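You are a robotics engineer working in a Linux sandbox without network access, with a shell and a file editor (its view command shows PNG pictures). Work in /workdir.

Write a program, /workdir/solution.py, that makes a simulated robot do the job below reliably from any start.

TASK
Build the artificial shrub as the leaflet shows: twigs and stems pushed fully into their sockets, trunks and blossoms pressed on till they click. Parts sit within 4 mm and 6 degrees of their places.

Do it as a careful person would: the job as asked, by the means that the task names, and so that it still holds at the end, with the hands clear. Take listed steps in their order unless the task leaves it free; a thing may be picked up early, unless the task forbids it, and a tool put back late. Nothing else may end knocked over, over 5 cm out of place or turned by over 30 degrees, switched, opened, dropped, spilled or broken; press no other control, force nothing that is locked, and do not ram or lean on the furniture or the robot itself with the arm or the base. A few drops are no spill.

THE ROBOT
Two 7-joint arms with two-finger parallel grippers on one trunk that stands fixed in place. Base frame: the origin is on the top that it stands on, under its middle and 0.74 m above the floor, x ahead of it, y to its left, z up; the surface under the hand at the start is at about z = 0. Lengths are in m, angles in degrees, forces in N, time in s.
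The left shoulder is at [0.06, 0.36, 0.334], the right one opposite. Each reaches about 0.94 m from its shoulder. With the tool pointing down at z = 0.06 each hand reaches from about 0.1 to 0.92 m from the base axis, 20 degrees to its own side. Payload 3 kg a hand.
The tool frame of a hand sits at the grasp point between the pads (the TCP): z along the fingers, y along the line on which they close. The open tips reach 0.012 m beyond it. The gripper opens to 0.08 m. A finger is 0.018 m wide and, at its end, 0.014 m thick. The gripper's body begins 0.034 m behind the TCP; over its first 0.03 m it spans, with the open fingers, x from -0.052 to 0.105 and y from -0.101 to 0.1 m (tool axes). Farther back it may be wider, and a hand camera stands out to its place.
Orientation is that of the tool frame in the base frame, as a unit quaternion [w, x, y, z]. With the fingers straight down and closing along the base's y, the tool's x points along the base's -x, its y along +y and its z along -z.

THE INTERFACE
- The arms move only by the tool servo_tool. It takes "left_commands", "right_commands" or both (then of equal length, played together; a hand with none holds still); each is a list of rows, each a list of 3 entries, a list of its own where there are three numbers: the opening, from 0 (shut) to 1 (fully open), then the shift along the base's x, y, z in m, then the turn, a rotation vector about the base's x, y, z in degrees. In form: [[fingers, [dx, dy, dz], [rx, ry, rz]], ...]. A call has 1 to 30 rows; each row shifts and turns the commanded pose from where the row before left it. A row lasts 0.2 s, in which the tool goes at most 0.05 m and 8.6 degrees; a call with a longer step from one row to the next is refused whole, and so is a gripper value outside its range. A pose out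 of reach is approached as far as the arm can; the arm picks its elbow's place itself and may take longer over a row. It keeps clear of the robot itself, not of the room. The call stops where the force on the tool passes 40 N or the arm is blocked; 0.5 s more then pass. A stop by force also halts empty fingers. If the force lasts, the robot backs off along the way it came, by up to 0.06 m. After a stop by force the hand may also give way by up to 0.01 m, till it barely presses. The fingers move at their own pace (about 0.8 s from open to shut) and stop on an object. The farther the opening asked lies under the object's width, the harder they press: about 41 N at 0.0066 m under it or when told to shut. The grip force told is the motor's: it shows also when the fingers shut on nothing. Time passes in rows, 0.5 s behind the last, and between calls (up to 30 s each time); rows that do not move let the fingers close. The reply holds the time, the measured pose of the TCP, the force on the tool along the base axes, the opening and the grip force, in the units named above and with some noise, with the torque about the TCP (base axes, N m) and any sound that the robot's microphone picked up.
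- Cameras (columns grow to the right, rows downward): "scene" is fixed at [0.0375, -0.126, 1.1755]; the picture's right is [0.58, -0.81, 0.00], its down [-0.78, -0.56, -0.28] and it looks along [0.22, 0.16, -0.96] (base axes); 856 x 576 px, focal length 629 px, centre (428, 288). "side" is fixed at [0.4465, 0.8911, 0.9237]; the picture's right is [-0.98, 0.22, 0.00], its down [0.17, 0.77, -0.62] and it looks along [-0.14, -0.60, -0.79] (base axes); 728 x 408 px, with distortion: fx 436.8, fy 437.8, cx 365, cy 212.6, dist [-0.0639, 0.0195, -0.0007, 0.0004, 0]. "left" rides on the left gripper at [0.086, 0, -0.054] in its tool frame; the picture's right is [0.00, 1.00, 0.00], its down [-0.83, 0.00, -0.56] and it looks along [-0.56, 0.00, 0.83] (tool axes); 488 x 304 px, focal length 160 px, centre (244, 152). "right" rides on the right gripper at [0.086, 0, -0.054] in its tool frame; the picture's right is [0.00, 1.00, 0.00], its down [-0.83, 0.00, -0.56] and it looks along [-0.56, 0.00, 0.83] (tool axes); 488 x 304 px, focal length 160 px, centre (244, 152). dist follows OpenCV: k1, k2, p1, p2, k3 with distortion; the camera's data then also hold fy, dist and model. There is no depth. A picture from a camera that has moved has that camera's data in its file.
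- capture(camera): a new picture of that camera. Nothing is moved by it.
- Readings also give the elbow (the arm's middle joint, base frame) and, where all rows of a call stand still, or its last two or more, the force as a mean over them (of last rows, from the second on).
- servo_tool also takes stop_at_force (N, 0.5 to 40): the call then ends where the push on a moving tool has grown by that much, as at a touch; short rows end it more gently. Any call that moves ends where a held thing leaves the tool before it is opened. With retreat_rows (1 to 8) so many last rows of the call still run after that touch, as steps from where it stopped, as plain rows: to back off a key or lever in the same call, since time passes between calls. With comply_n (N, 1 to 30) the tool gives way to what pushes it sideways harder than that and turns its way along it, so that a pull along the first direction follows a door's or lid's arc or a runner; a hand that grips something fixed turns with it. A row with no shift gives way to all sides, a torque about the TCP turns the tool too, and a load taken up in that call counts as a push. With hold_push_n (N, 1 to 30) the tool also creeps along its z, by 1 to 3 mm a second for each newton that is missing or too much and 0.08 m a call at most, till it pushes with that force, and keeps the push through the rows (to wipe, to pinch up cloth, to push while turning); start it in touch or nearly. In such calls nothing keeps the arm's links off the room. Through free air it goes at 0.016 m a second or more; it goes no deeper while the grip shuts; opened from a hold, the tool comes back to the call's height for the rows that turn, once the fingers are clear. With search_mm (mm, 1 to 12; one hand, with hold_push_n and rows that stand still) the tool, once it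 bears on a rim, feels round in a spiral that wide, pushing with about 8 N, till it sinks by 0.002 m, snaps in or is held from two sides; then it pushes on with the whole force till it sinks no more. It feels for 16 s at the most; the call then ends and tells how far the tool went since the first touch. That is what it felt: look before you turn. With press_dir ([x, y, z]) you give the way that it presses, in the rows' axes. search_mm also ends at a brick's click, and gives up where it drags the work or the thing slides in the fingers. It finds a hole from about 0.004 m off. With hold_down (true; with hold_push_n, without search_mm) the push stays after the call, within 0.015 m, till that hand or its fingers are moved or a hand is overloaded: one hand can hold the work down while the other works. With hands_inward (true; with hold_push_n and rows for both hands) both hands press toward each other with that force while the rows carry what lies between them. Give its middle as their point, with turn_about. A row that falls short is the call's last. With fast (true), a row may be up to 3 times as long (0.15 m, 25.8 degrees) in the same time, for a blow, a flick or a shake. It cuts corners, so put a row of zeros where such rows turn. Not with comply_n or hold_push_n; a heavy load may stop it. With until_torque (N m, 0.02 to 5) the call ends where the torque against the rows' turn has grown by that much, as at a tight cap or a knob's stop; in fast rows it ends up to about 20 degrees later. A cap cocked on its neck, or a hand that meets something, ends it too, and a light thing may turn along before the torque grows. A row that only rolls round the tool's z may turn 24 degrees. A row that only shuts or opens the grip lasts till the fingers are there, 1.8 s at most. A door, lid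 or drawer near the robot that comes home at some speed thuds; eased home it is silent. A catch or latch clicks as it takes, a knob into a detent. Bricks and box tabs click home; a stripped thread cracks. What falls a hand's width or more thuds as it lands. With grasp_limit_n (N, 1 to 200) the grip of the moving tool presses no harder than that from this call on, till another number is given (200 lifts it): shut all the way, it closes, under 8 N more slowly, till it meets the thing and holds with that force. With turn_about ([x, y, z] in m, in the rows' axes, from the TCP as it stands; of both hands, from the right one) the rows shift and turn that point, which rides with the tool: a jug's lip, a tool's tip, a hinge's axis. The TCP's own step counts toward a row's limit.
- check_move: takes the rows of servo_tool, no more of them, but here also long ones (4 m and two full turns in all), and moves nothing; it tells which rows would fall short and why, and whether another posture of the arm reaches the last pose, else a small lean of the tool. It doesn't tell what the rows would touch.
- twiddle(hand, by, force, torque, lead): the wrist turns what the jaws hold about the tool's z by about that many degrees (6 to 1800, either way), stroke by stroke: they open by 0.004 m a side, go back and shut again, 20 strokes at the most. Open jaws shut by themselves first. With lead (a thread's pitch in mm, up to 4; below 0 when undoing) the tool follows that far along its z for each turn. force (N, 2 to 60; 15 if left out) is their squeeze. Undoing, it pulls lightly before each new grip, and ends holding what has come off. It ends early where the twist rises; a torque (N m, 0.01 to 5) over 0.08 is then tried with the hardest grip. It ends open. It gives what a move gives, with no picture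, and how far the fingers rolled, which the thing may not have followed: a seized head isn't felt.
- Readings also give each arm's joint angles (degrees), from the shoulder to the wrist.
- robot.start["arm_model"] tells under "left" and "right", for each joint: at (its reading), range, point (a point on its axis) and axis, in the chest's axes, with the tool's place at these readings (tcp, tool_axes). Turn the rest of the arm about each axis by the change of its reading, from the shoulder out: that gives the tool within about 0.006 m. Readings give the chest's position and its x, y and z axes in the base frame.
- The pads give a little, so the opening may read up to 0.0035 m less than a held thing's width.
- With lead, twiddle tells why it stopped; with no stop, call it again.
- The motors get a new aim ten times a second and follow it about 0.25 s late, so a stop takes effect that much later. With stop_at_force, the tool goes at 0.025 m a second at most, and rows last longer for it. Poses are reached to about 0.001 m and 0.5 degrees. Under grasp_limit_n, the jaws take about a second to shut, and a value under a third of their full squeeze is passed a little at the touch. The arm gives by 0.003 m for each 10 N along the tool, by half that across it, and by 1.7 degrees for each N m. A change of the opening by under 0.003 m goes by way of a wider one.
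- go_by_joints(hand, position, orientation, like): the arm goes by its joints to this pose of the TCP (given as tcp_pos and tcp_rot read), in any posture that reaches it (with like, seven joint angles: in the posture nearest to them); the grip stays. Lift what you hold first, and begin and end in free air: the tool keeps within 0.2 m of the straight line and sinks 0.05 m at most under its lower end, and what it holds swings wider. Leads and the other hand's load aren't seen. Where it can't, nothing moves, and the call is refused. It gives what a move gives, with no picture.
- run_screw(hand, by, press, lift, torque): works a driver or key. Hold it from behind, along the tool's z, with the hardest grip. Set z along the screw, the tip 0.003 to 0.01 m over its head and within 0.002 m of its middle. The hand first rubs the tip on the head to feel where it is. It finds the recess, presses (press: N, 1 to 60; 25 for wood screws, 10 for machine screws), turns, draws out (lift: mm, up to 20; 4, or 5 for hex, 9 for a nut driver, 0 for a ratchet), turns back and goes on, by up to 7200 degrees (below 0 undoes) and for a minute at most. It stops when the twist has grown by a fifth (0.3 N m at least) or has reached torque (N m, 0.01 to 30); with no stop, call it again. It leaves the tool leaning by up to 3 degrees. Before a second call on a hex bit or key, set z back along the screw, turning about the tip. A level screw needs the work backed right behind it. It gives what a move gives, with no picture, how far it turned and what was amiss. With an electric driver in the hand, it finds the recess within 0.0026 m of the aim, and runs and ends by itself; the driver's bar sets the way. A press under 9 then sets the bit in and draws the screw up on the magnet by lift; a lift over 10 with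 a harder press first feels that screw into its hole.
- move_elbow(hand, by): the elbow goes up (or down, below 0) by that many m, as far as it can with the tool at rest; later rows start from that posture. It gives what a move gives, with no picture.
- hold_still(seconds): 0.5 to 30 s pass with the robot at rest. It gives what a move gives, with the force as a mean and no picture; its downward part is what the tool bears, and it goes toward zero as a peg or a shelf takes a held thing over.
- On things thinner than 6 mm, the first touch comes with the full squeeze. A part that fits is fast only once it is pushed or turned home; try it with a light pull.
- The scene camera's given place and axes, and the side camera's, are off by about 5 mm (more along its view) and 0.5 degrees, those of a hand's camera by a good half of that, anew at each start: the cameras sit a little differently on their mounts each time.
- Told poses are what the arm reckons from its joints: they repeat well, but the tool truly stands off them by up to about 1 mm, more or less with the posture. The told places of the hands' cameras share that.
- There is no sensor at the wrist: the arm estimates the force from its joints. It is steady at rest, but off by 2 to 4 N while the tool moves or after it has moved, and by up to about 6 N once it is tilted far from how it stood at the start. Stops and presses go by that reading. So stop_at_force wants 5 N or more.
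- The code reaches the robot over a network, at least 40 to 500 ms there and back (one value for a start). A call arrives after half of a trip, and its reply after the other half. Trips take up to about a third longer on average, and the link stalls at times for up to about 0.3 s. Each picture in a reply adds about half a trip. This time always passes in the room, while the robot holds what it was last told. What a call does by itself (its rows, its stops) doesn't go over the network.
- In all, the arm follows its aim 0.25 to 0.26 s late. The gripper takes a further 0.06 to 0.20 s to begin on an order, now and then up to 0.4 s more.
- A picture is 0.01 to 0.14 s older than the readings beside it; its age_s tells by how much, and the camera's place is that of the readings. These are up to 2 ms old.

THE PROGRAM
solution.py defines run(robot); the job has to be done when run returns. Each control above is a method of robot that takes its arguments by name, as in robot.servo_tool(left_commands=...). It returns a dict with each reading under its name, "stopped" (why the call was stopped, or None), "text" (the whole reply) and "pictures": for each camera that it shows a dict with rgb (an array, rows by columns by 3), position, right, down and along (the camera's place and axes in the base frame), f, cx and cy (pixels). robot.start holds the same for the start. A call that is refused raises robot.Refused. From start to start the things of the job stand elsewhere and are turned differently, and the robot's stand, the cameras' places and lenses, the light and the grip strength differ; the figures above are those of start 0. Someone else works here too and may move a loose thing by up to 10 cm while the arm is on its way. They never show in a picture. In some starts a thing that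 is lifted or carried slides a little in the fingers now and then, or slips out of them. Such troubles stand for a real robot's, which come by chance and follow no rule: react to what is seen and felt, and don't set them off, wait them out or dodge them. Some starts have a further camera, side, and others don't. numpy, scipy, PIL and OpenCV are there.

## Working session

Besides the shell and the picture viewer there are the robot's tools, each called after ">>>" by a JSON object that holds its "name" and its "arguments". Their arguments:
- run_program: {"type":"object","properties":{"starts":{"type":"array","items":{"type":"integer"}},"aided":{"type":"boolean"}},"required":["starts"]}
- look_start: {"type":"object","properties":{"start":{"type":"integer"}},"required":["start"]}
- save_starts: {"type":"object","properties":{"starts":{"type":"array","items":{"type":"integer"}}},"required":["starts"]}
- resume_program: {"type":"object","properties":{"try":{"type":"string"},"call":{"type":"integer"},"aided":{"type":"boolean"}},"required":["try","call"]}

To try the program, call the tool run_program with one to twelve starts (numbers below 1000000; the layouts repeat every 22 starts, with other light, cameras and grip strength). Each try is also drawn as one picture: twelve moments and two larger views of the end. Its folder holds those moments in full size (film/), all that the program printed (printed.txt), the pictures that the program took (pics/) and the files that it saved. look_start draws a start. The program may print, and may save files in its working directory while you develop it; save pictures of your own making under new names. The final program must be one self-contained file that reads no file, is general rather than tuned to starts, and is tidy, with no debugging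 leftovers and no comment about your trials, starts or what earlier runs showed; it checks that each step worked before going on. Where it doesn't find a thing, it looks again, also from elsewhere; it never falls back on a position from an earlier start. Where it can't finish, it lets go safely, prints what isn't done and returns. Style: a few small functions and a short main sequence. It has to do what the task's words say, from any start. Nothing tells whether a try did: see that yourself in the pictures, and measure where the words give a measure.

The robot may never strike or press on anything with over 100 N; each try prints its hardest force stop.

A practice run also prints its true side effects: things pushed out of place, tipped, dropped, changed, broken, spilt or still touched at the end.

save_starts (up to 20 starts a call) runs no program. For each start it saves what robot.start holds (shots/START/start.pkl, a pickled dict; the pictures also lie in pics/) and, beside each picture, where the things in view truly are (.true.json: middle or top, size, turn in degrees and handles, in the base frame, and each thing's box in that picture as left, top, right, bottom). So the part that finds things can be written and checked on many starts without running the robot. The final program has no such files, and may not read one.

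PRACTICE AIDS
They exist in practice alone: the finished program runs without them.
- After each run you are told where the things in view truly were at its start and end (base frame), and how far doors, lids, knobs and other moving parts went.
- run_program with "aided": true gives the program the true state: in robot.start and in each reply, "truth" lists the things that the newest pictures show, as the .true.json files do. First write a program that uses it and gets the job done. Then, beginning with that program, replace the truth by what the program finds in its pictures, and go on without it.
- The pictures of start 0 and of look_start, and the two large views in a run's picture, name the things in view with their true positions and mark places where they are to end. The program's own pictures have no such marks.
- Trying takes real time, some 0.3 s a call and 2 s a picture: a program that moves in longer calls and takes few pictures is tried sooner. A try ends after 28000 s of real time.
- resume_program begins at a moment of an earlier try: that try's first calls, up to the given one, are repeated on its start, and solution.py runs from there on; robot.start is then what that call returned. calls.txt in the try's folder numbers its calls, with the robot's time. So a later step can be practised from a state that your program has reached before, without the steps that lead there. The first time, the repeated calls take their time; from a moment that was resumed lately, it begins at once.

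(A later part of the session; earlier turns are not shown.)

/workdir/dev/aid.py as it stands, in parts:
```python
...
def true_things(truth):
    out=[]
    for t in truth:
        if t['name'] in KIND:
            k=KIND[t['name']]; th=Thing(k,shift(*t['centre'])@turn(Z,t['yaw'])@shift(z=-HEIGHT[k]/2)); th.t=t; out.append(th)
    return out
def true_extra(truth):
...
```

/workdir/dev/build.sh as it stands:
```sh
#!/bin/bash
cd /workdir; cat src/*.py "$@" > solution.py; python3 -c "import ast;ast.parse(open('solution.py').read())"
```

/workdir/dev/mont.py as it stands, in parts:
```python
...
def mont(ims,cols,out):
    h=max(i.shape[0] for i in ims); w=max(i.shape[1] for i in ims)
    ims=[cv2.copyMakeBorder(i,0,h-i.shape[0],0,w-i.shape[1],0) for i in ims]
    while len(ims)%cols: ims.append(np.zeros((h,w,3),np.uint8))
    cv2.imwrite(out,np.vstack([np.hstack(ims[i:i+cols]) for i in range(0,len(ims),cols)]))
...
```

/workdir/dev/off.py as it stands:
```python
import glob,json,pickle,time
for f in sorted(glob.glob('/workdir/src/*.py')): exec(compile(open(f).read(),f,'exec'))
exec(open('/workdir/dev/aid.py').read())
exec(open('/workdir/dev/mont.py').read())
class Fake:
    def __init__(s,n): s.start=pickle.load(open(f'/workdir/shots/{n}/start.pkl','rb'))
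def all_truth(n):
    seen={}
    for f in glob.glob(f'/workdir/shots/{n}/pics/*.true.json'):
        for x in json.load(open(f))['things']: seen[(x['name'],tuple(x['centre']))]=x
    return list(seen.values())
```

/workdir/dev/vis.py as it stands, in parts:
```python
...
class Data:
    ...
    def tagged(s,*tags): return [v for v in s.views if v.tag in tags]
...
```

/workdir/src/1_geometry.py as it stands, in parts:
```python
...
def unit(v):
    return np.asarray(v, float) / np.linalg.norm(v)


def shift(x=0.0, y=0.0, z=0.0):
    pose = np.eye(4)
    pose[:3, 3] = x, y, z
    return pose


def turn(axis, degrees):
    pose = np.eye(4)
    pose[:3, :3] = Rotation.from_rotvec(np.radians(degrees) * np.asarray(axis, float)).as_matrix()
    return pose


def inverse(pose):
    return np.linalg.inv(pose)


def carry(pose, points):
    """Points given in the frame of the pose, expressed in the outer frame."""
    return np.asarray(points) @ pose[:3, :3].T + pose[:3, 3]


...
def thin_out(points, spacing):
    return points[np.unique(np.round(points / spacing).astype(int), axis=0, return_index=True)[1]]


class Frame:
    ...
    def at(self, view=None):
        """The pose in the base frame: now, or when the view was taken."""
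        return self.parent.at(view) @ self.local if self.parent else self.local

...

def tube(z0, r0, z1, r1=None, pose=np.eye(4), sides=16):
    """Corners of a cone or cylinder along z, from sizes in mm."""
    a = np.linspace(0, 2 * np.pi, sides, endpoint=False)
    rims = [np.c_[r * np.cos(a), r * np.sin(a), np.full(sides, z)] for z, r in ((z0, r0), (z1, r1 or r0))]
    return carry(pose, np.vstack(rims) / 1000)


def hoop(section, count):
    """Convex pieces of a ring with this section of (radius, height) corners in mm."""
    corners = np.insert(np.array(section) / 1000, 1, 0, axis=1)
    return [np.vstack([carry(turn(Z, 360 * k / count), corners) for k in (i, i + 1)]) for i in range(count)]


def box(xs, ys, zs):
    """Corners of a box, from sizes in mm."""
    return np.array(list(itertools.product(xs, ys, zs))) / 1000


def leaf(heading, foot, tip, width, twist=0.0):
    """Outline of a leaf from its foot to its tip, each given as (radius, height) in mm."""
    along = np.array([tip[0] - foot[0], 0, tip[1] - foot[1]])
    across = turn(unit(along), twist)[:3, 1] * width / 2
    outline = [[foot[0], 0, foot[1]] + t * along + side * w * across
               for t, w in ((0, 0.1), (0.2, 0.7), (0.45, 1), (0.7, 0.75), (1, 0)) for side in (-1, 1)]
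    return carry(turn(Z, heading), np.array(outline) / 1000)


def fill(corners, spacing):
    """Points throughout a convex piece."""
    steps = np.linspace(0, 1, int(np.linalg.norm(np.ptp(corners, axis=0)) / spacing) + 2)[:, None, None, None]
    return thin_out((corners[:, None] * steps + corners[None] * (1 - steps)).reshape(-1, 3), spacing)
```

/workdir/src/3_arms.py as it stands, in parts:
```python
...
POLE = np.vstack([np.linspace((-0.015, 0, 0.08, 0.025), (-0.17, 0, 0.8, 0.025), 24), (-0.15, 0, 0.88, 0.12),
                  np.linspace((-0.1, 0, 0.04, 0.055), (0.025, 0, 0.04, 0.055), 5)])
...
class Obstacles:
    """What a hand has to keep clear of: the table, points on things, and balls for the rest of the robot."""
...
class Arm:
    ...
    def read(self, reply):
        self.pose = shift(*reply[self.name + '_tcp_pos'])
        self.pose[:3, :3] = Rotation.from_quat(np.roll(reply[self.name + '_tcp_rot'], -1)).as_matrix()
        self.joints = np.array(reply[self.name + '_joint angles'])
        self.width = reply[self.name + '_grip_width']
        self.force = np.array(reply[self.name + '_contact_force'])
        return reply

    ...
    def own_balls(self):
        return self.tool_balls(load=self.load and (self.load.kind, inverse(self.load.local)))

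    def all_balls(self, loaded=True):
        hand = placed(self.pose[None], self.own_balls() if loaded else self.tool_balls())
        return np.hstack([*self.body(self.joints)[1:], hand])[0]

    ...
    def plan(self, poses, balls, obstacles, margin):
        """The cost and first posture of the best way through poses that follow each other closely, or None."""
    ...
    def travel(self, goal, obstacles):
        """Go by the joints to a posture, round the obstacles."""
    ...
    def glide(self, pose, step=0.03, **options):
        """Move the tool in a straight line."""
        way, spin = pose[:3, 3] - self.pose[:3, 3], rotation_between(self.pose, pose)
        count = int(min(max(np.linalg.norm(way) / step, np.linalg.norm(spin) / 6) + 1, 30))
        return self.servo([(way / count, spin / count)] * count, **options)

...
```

```bash
cd /workdir && cat dev/mont.py dev/cell.py dev/cell2.py dev/v1.py; cat > tmp/a.py <<'E'
exec(open('/workdir/dev/vis.py').read())
d=Data('021_start20')
vs=d.tagged('survey')
mont([v.image[...,::-1].astype(np.uint8) for v in vs],4,'/workdir/tmp/a.png')
for t in d.truth: print(t['name'],t['centre'],t['size'],t['yaw'],t['tilt'])
E
python3 tmp/a.py
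```

```text
import sys,pickle,cv2,numpy as np
def mont(ims,cols,out):
    h=max(i.shape[0] for i in ims); w=max(i.shape[1] for i in ims)
    ims=[cv2.copyMakeBorder(i,0,h-i.shape[0],0,w-i.shape[1],0) for i in ims]
    while len(ims)%cols: ims.append(np.zeros((h,w,3),np.uint8))
    cv2.imwrite(out,np.vstack([np.hstack(ims[i:i+cols]) for i in range(0,len(ims),cols)]))
def load(f): return pickle.load(open(f,'rb'))
def bgr(p,s=1,flip=False,crop=None,gamma=1):
    im=np.ascontiguousarray(p['rgb'][:,:,::-1])
    if crop: im=im[crop[1]:crop[3],crop[0]:crop[2]]
    if flip: im=im[::-1,::-1]
    if gamma!=1: im=(255*(im/255.)**gamma).astype(np.uint8)
    return cv2.resize(im,None,fx=s,fy=s,interpolation=cv2.INTER_CUBIC)
def proj(p,X):
    d=np.asarray(X,float)-p['position']; z=d@p['along']
    return np.stack([p['cx']+p['f']*(d@p['right'])/z,p['cy']+p['f']*(d@p['down'])/z],-1)
def rectify(p,o,u,v,ur,vr,ppm=5,gamma=0.55,grid=10):
    U,V=np.meshgrid(np.arange(ur[0],ur[1],1/ppm),np.arange(vr[1],vr[0],-1/ppm))
    X=np.asarray(o)+U[...,None]*np.asarray(u)/1000+V[...,None]*np.asarray(v)/1000
    m=(proj(p,X)-0.5).astype(np.float32)
    im=cv2.remap(bgr(p,gamma=gamma),m[...,0],m[...,1],cv2.INTER_CUBIC)
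    ov=im.copy()
    for a in range(int(np.ceil(ur[0]/grid))*grid,ur[1],grid):
        x=int((a-ur[0])*ppm); cv2.line(ov,(x,0),(x,9999),(255,255,0),1); cv2.putText(im,str(a),(x+1,12),0,0.4,(0,255,255),1)
    for a in range(int(np.ceil(vr[0]/grid))*grid,vr[1],grid):
        y=int((vr[1]-a)*ppm); cv2.line(ov,(0,y),(9999,y),(255,255,0),1); cv2.putText(im,str(a),(1,y-2),0,0.4,(0,255,255),1)
    return cv2.addWeighted(im,0.75,ov,0.25,0)
def hz(a): return np.array([np.cos(np.radians(a)),np.sin(np.radians(a)),0])
class Cell:
    def __init__(s,robot):
        s.robot=robot; s.arms={n:Arm(robot,n) for n in('left','right')}; s.extra={}; s.built=[]; s.pot=Thing('planter',shift(.32,-.15,0)@turn(Z,-90)); s.pot.t=dict(tilt=0,centre=0,yaw=0); s.refresh()
    def refresh(s,cam='scene',name=None):
        rep=s.robot.capture(camera=cam); s.truth=rep['truth']; s.things=true_things(s.truth)
        if name: pickle.dump(dict(rep['pictures'][cam],truth=s.truth,tool={n:a.pose for n,a in s.arms.items()},width={n:a.width for n,a in s.arms.items()}),open(name+'.pkl','wb'))
        for t in s.truth:
            if 'block' in t['name'] or (t['name']=='leaflet' and t['centre'][0]<.7): s.extra[t['name']]=t
        for t in s.things:
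            if t.kind=='planter': s.pot=t
    def near(s,kind,p): return min((t for t in s.things if t.kind==kind),key=lambda t:np.linalg.norm(np.array(t.t['centre'][:len(p)])-p))
    def obstacles(s,arm,without=()):
        other=[a for a in s.arms.values() if a is not arm][0]
        pts=[t.cloud() for t in s.things+[s.pot] if t not in without and t.t['tilt']==0]+true_extra(s.extra.values())+[t.cloud() for t in s.built]
        return Obstacles(np.vstack(pts),np.vstack([POLE,other.all_balls()]))
    def go(s,arm,poses,margin=0.004,without=(),balls=None):
        ob=s.obstacles(arm,without); t=time.time()
        p=arm.plan(poses,arm.own_balls() if balls is None else balls,ob,margin)
        if p is None: return False
        arm.travel(p[1],ob); print('  go',arm.name,'cost %.2f'%p[0],p[1].round(),'err',np.abs(arm.joints-p[1]).max().round(1),'%.1fs'%(time.time()-t)); return True
    def pick(s,arm,th,grasps,width,F=40):
        for G in grasps:
            T=th.pose@G; pre=T@shift(z=-0.07)
            if arm.plan([pre,T],arm.tool_balls(width),s.obstacles(arm,[th]),0.002): break
        else: raise Trouble('no grasp')
        arm.set_fingers(width); assert s.go(arm,[pre]); arm.glide(T,0.015); arm.set_fingers(0,grasp_limit_n=F); print('  width',arm.width)
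        arm.load,arm.grasp=th,G; arm.glide(shift(z=0.03)@T,0.01); arm.glide(shift(z=0.08)@T)
        s.things.remove(th)
    def tell(s,arm,kind,tag,name=None):
        s.refresh(arm.name,name); t=s.near(kind,arm.pose[:3,3]+arm.pose[:3,2]*0.03); s.things.remove(t)
        print('  ',tag,'w',arm.width,'F',arm.force,'rel',(carry(inverse(arm.pose),t.t['centre'])*1000).round(1),t.t['centre'],t.t['yaw'],t.t['tilt'],'pot',s.pot.t['centre'],s.pot.t['yaw'],s.pot.t['tilt'])
    def insert(s,arm,seat,depth,spins,tag,over=0.004,pull=True):
        th=arm.load
        for sp in spins:
            T=seat@turn(Z,sp)@arm.grasp; ax=seat[:3,2]
            at=lambda d:shift(*(ax*d))@T
            ob=s.obstacles(arm)
            if arm.plan([at(depth+.04),at(0)],arm.tool_balls(),ob,0.002) and s.go(arm,[at(depth+.04)]): break
        else: raise Trouble('no insertion')
        arm.glide(at(depth+0.004)); s.tell(arm,th.kind,'before spin %d'%sp,tag+'_before')
        d=depth+0.004
        while d>-over:
            d-=0.001 if d<0.0061 else 0.004
            rep=arm.glide(at(d),0.002); r2=arm.rest(3); print('    d %.1f at %.1f'%(d*1000,(arm.pose[:3,3]-T[:3,3])@ax*1000),'Fax %.1f'%(arm.force@ax),arm.force,extra_text(rep),extra_text(r2))
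            if arm.force@ax>25: break
        s.tell(arm,th.kind,'pushed',tag+'_in')
        if pull:
            for i in range(2):
                rep=arm.glide(shift(*(ax*0.0015))@arm.pose,0.001); arm.rest(3); print('    pull at %.1f'%((arm.pose[:3,3]-T[:3,3])@ax*1000),'Fax %.1f'%(arm.force@ax),extra_text(rep))
            s.tell(arm,th.kind,'pulled'); arm.glide(T,0.001)
        arm.load=None; arm.set_fingers(arm.width+0.02); s.tell(arm,th.kind,'let go'); arm.glide(arm.pose@shift(z=-0.06)); s.built.append(th)
GRIPS={'ring':(0.017,range(0,360,30),0.054,0.078,15),'lower':(0.095,(90,270),0.021,0.05,40),'upper':(0.068,range(0,360,30),0.015,0.045,40),
 'twig':(0.131,(90,270),0.02,0.05,40),'stem':(0.080,range(0,360,30),0.0095,0.04,40),'blossom':(0.017,range(0,360,30),0.044,0.072,20)}
TILTS=(0,15,-15,30,-30,45,-45,60,-60)
PARK=np.array([-80,-20,0,115,0,85,0.])
class Cell2(Cell):
    def park(s,arm):
        if np.abs(arm.joints-PARK).max()>8: arm.travel(PARK,s.obstacles(arm))
    def choose(s,th,seat,tilts=TILTS,arms=None,h=None):
        kind=th.kind; h0,azs,w,o,F=GRIPS[kind]; h=h or h0
        spins=(0,180) if kind in('lower','upper') else range(0,360,30)
        obs={a:s.obstacles(a,[th]) for a in (arms or s.arms.values())}
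        for tilt in tilts:
            best=[]
            for az in azs:
                G=shift(z=h)@turn(Z,az)@DOWN@turn(Y,tilt); T=th.pose@G
                for a in obs:
                    p=a.plan([T@shift(z=-.06),T,shift(z=.025)@T],a.tool_balls(o),obs[a],.002)
                    if not p: continue
                    for sp in spins:
                        P=seat@turn(Z,sp)@G
                        q=a.plan([shift(*(seat[:3,2]*.05))@P,P,P@shift(z=-.05)],a.tool_balls(o),obs[a],-.002 if kind=='ring' else .002)
                        if q: best.append((p[0]+q[0],a,G,p[1],sp,q[1],tilt))
            if best: return min(best,key=lambda b:b[0])[1:]
        raise Trouble('no plan')
    def bring(s,th,seat,gap,**k):
        arm,G,q0,sp,q1,tilt=s.choose(th,seat,**k); h0,azs,w,o,F=GRIPS[th.kind]; T=th.pose@G
        print(th.kind,arm.name,'tilt',tilt,'spin',sp)
        arm.set_fingers(o); arm.travel(q0,s.obstacles(arm)); arm.glide(T,0.015); arm.set_fingers(0,grasp_limit_n=F)
        arm.load,arm.grasp=th,G; arm.glide(shift(z=0.03)@T,0.01); arm.glide(shift(z=0.05)@T); s.things.remove(th)
        s.tell(arm,th.kind,'lifted'); print('   nominal rel',(carry(inverse(G),[0,0,HEIGHT[th.kind]/2])*1000).round(1))
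        arm.travel(q1,s.obstacles(arm)); P=seat@turn(Z,sp)@G
        arm.glide(shift(*(seat[:3,2]*gap))@P); s.tell(arm,th.kind,'arrived')
        return arm,P
    def push(s,arm,P,ax,d0,d1,step=0.001,limit=6):
        d=d0
        while d>d1:
            d-=step if d<0.0061 else 0.004
            rep=arm.glide(shift(*(ax*d))@P,0.002); r2=arm.rest(3); print('    d %.1f at %.1f'%(d*1000,(arm.pose[:3,3]-P[:3,3])@ax*1000),'Fax %.1f'%(arm.force@ax),arm.force,extra_text(rep),extra_text(r2))
            if arm.force@ax>limit or 'snap' in rep['text']+r2['text']: break
exec(open('/workdir/dev/vis.py').read())
for run in('020_start0','021_start7','021_start20'):
    d=Data(run); old={a:a.camera.local.copy() for a in d.arms.values()}; p0=d.pot.local.copy(); t=time.time()
    up=[t for t in d.things if t.t['tilt']==0]
    sh,cov=fit(d.tagged('pot','survey'),[d.pot],up,{d.pot:((3,3,.01),.001),**{a.camera:(4,.5) for a in old}},(10,8,6,4,3,2,2,2))
    print(run,'%.2f %.1fs'%(sh,time.time()-t),'pot',twist(p0,d.pot.local)[:3])
    for a in old: print('  ',a.name,twist(old[a],a.camera.local),(np.sqrt(np.diag(cov[a.camera]))*np.r_[[1000]*3,[57]*3]).round(2))
    print('   view errors',np.array([twist(np.eye(4),v.camera.local) for v in d.tagged('pot')]).std(0))
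mont([overlay(v,[d.pot],up,half=80,k=3) for v in d.tagged('pot')[:6]],3,'/workdir/tmp/a.png')
green moss ring [0.142, -0.578, 0.008] [0.054, 0.054, 0.016] -39.0 0
leafy twig [0.345, 0.287, 0.076] [0.075, 0.077, 0.152] 62.0 0
leafy twig [0.597, 0.161, 0.076] [0.075, 0.077, 0.152] -141.0 0
leafy twig [0.407, 0.034, 0.076] [0.075, 0.077, 0.152] -9.0 0
leafy twig [0.14, -0.094, 0.076] [0.075, 0.077, 0.152] -100.0 0
flower stem [0.336, -0.367, 0.045] [0.07, 0.068, 0.089] -175.0 0
flower stem [0.108, -0.215, 0.045] [0.07, 0.068, 0.089] 164.0 0
flower stem [0.392, -0.458, 0.032] [0.07, 0.068, 0.089] 149.0 49
long lower trunk [0.111, 0.187, 0.022] [0.077, 0.072, 0.106] -112.0 72
short upper trunk [0.308, 0.11, 0.04] [0.069, 0.021, 0.08] 66.0 0
pink camellia blossom [0.206, -0.253, 0.015] [0.046, 0.046, 0.029] -11.0 0
pink camellia blossom [0.281, -0.453, 0.015] [0.046, 0.046, 0.029] -123.0 0
pink camellia blossom [0.356, -0.602, 0.015] [0.046, 0.046, 0.029] 5.0 0
twig block [0.37, 0.12, 0.013] [0.32, 0.05, 0.026] -90.0 0
trunk block [0.214, 0.09, 0.015] [0.17, 0.07, 0.03] -84.0 0
weighted white planter [0.32, -0.15, 0.04] [0.129, 0.129, 0.08] -90.0 0
stem block [0.4, -0.385, 0.013] [0.23, 0.05, 0.026] -73.0 0
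leaflet [0.578, -0.363, 0.133] [0.42, 0.193, 0.265] -90.0 0
flower stem [0.152, -0.24, 0.017] [0.07, 0.068, 0.089] 128.0 72
```

View /workdir/tmp/a.png

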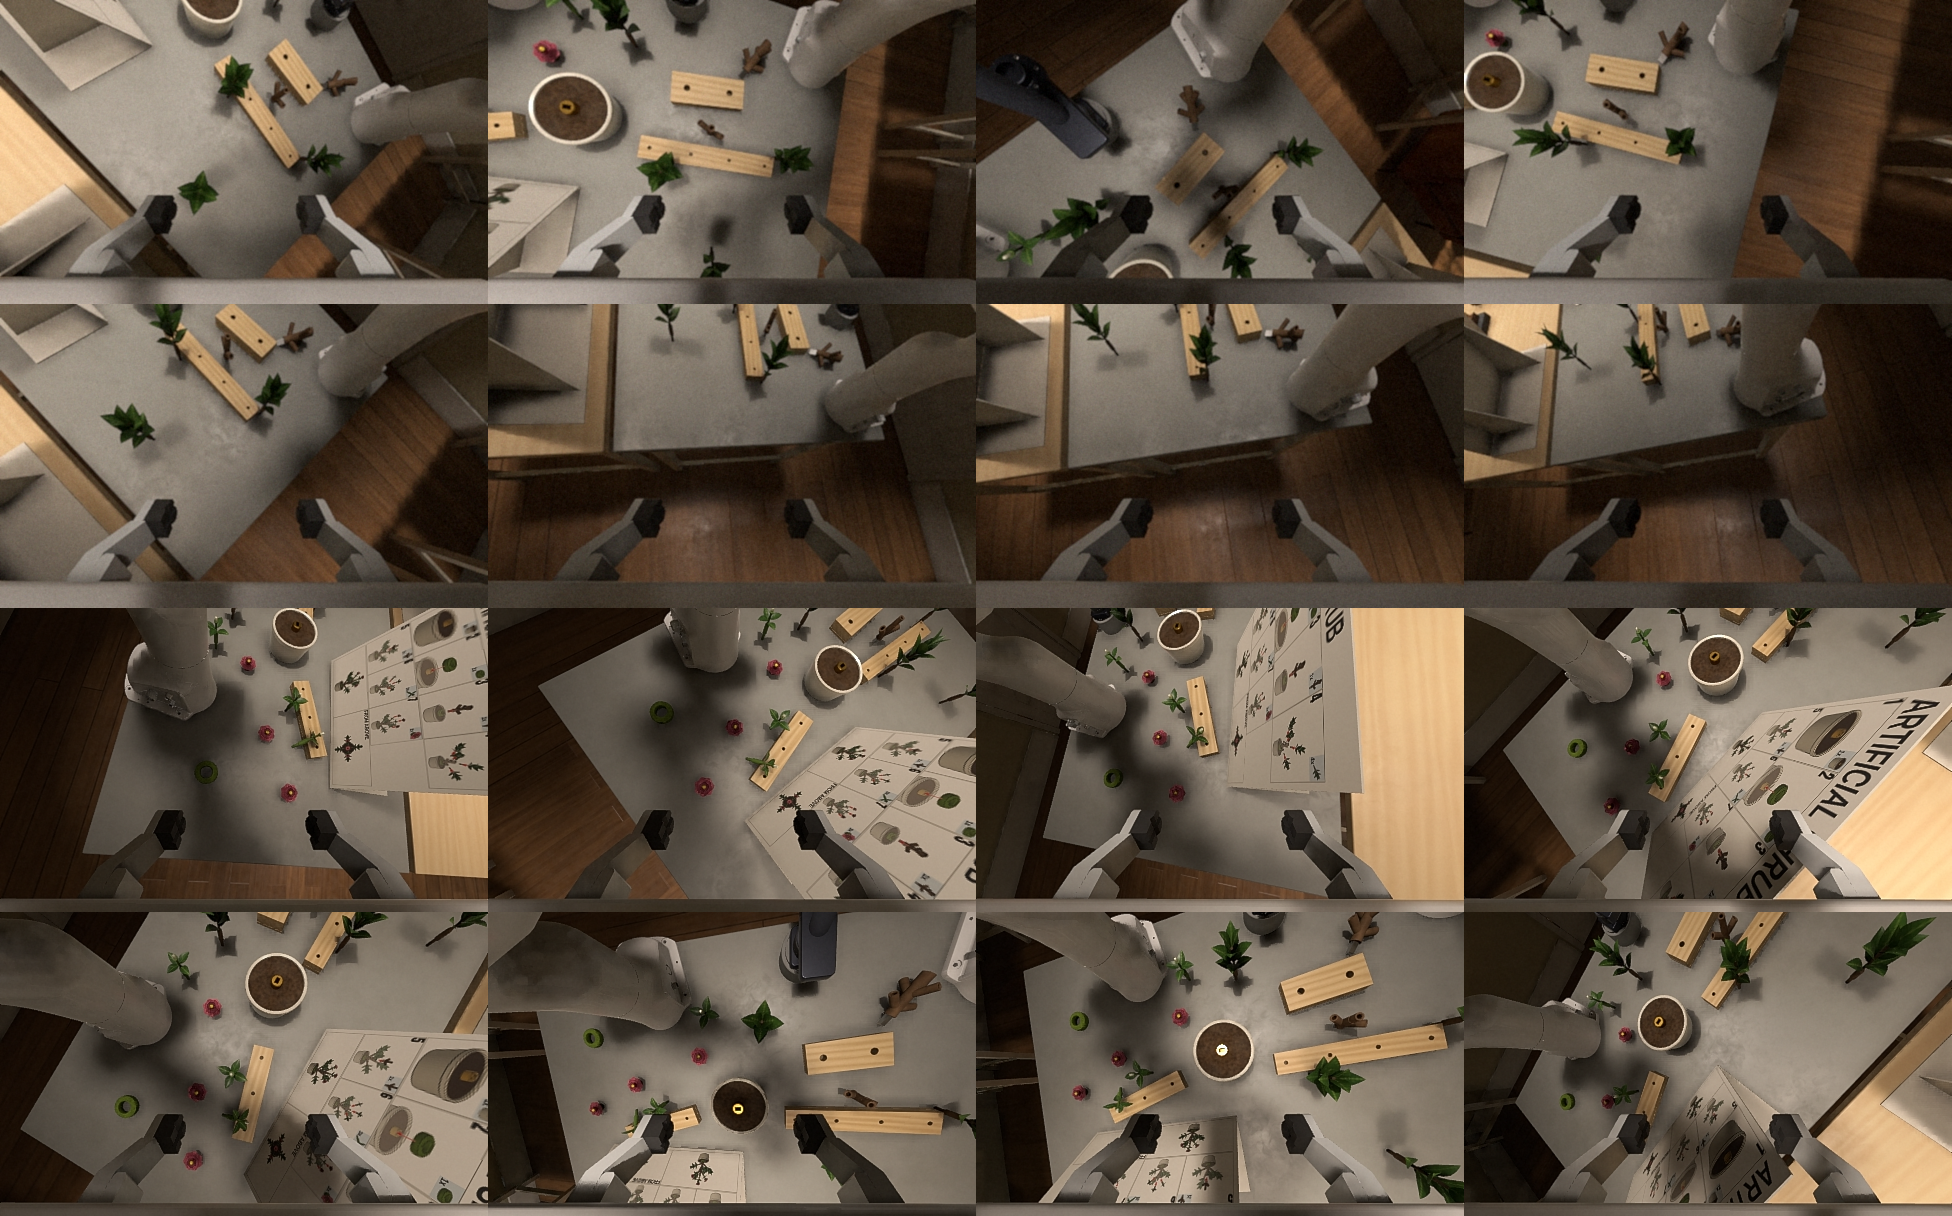

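View /workdir/start0/pics/000_scene.png

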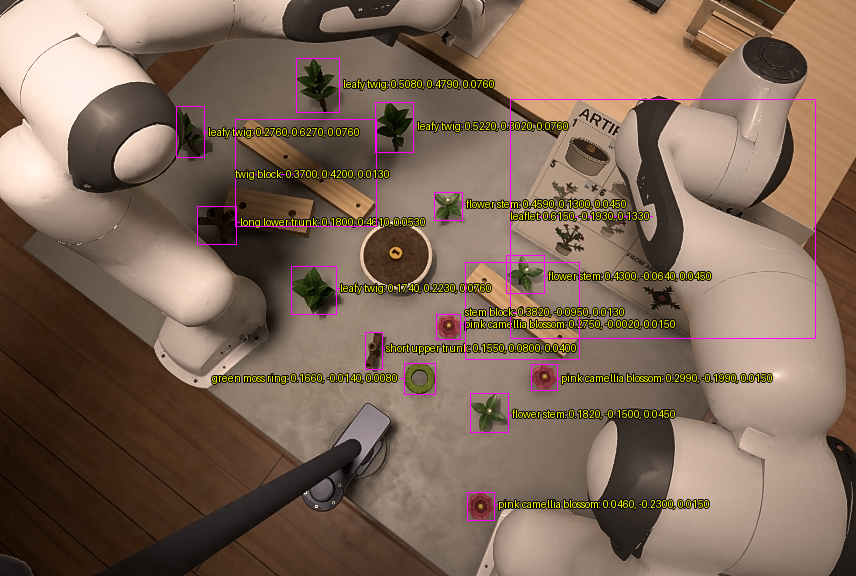

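```bash
cd /workdir && python3 - <<'E'
s=open('src/1_geometry.py').read()
a=s.index('def leaf('); b=s.index('def fill(')
s=s[:a]+'''def lathe(colour, *profile):
    """Pieces of a round body with this profile of (height, radius) corners in mm."""
    return [(colour, tube(*low, *high)) for low, high in zip(profile, profile[1:]) if high[0] > low[0]]


def leaves(heading, foot, radius, height, width, bend):
    """A pair of leaves that grow from the axis at the foot's height to a tip at the radius and height, in mm."""
    along = np.array([radius - 2, 0, height - foot])
    outline = [[2, side * w * width / 2, foot] + t * along + unit(np.cross(along, Y)) * bend * 4 * t * (1 - t)
               for t, w in ((0, 0.1), (0.2, 0.7), (0.45, 1), (0.7, 0.75), (1, 0.02)) for side in (-1, 1)]
    return [('green', carry(turn(Z, heading + half), np.array(outline) / 1000)) for half in (0, 180)]


'''+s[b:]
s=s.replace("def tube(z0, r0, z1, r1=None, pose=np.eye(4), sides=16):","def tube(z0, r0, z1, r1, pose=np.eye(4), sides=16):").replace("(z1, r1 or r0)","(z1, r1)")
open('src/1_geometry.py','w').write(s)
E
cat > src/2_parts.py <<'E'
# ---------------------------------------------------------------- the parts
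# Each part's frame has its origin at the lower end and z along its axis.

def branch(heading, lean, radius, height):
    """Frame at the mouth of a socket, with z pointing out of it."""
    return turn(Z, heading) @ shift(radius, 0, height) @ turn(Y, lean)


def sockets(mouths):
    return [piece for mouth in mouths for piece in
            (('brown', tube(-35, 6.7, 0, 7.85, mouth)), ('black', tube(0, 4.3, 0.05, 4.3, mouth)))]


TWIG_MOUTHS = [branch(h, 62, 0.0349, 0.0546) for h in (0, 180)] + [branch(h, 52, 0.0309, 0.088) for h in (90, 270)]
STEM_MOUTHS = [branch(h, 48, 0.0294, 0.0504) for h in (0, 180)] + [shift(z=0.0797)]
SHAFT = (0, 3.8), (21.6, 3.8), (21.6, 5.9), (45.4, 5.8), (52, 2.7)

SHAPES = {
    'planter': [('grey', tube(0, 55, 66, 67, sides=32)), ('brown', tube(68.5, 61, 68.6, 61, sides=32)),
                ('yellow', tube(68.6, 11.9, 80, 11.9)), ('black', box((-6.7, 6.7), (-4.3, 4.3), (80,)))]
    + [('grey', piece) for piece in hoop([(61, 68.6), (61, 70), (66.8, 70), (66.8, 66)], 32)],
    'ring': [('green', piece) for piece in hoop([(15.5, 0), (15.5, 13.6), (26.9, 13.6), (29, 8.5), (28, 0)], 16)],
    'lower': [('grey', box((-6.5, 6.5), (-4, 4), (0, 22))), ('black', box((-6.9, 6.9), (-4.4, 4.4), (106,)))]
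    + lathe('brown', (22, 11.9), (31, 10.4), (81, 9.6), (86, 11.4), (106, 11.3)) + sockets(TWIG_MOUTHS),
    'upper': [('grey', box((-6.6, 6.6), (-4.1, 4.1), (0, 16))), ('black', tube(0, 4.3, 0.05, 4.3, STEM_MOUTHS[2]))]
    + lathe('brown', (16, 10.3), (22, 9.1), (55, 7.8), (79.7, 7.6)) + sockets(STEM_MOUTHS[:2]),
    'twig': lathe('brown', *SHAFT, (112, 2.7)) + leaves(0, 54, 38.7, 77.2, 24.3, 4.9)
    + leaves(90, 65.8, 39.5, 98, 27.6, 5.5) + leaves(0, 81.4, 37.6, 119.3, 28.7, 5.9)
    + leaves(90, 95.2, 32.2, 135.4, 27.6, 5.7) + leaves(0, 107.6, 17.5, 153.3, 25.4, 5.4),
    'stem': lathe('green', *SHAFT, (73.8, 2.7), (77.4, 5.5), (79.3, 5.5)) + lathe('grey', (79.3, 3), (88.5, 3))
    + leaves(0, 52.9, 36, 62.5, 20.1, 3.7) + leaves(90, 59.6, 34.8, 65.7, 19.1, 3.5),
    'blossom': lathe('green', (0, 11.5), (14.6, 11)) + lathe('pink', (14, 18), (17.2, 22.7), (24.1, 16.2))
    + lathe('yellow', (26.2, 4.2), (28, 2.7)),
}
CLOUDS = {kind: thin_out(np.vstack([fill(c, 0.003) for _, c in shape]), 0.003) for kind, shape in SHAPES.items()}
CORNERS = {kind: np.vstack([corners for _, corners in shape]) for kind, shape in SHAPES.items()}
ENDS = {kind: np.cumsum([len(corners) for _, corners in shape]) for kind, shape in SHAPES.items()}


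class Thing(Frame):
    def __init__(self, kind, local, parent=None):
        super().__init__(local, parent)
        self.kind, self.sunk = kind, 0.0

    def cloud(self):
        return carry(self.at(), CLOUDS[self.kind])


E
cat > dev/data2.py <<'E'
PARK=np.array([-80,-20,0,115,0,85,0.])
def aimed(eye,target,roll):
    along=unit(target-eye); right=unit(np.cross(along,Z+0.001*X))
    pose=shift(*eye); pose[:3,:3]=np.c_[right,np.cross(along,right),along]
    return pose@turn(Z,roll)
def run(robot):
    arms=[Arm(robot,'left'),Arm(robot,'right')]; shots=[]; seen={}
    def snap(arm,tag):
        rep=robot.capture(camera=arm.name); p=rep['pictures'][arm.name]
        for t in rep['truth']: seen[(t['name'],tuple(t['centre']))]=t
        shots.append(dict(p,tag=tag,arm=arm.name,truth=rep['truth'],joints={a.name:a.joints for a in arms},tool={a.name:a.pose for a in arms},width={a.name:a.width for a in arms}))
    def obstacles(arm,floor=0):
        other=arms[arm is arms[0]]
        tr=[t for t in seen.values() if t['centre'][0]<.7]
        pts=[t.cloud() if t.t['tilt']==0 else carry(shift(*t.t['centre']),np.mgrid[-.05:.051:.01,-.05:.051:.01,-.02:.041:.01].reshape(3,-1).T) for t in true_things(tr)]+true_extra(tr)+[np.array([[5,5,5.]])]
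        return Obstacles(np.vstack(pts),np.vstack([POLE,other.all_balls()+[0,0,0,.02]]),floor)
    def visit(arm,cams,ob,margin):
        best=[]
        for cam in cams:
            p=arm.plan([cam@inverse(arm.camera.local)],arm.own_balls(),ob,margin)
            if p: best.append(p)
        if not best: return False
        try: arm.travel(min(best,key=lambda b:b[0])[1],ob)
        except Trouble as e: print(e); return False
        return True
    try:
        t0=time.time()
        for a in arms: a.glide(shift(z=.36-a.pose[2,3])@a.pose)
        arms[1].travel(PARK,obstacles(arms[1],.27))
        for arm in arms:
            s=np.sign(arm.shoulder[1])
            for x,y in ((.55,.1),(.36,.1),(.17,.1),(.36,.34),(.55,.34),(.55,.58),(.36,.58),(.17,.62))[::int(s)]:
                eye=np.array([x,s*y,.41]); tg=np.array([x+(.33-x)*.4,s*(y+(.33-y)*.3),0])
                if visit(arm,[aimed(eye,tg,r) for r in range(0,360,45)],obstacles(arm,.27),.005): snap(arm,'survey')
                else: print('no survey view',arm.name,x,y)
            arm.travel(PARK,obstacles(arm,.27))
        print('survey',time.time()-t0,time.strftime('%X'))
    finally:
        pickle.dump(dict(shots=shots,truth=list(seen.values()),start={k:v for k,v in robot.start.items()}),open('data.pkl','wb'))
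E
sed -i "s/^\(\s*\)if np.abs(self.joints - q).max() > 5: print.*$//" src/3_arms.py
bash dev/build.sh dev/aid.py dev/data2.py; time python3 -c "exec(open('solution.py').read()); print({k:len(v) for k,v in CLOUDS.items()})"
```

```text
{'planter': 22487, 'ring': 1308, 'lower': 2526, 'upper': 1330, 'twig': 2093, 'stem': 737, 'blossom': 984}
real	0m1.426s
user	0m1.448s
sys	0m0.092s
```

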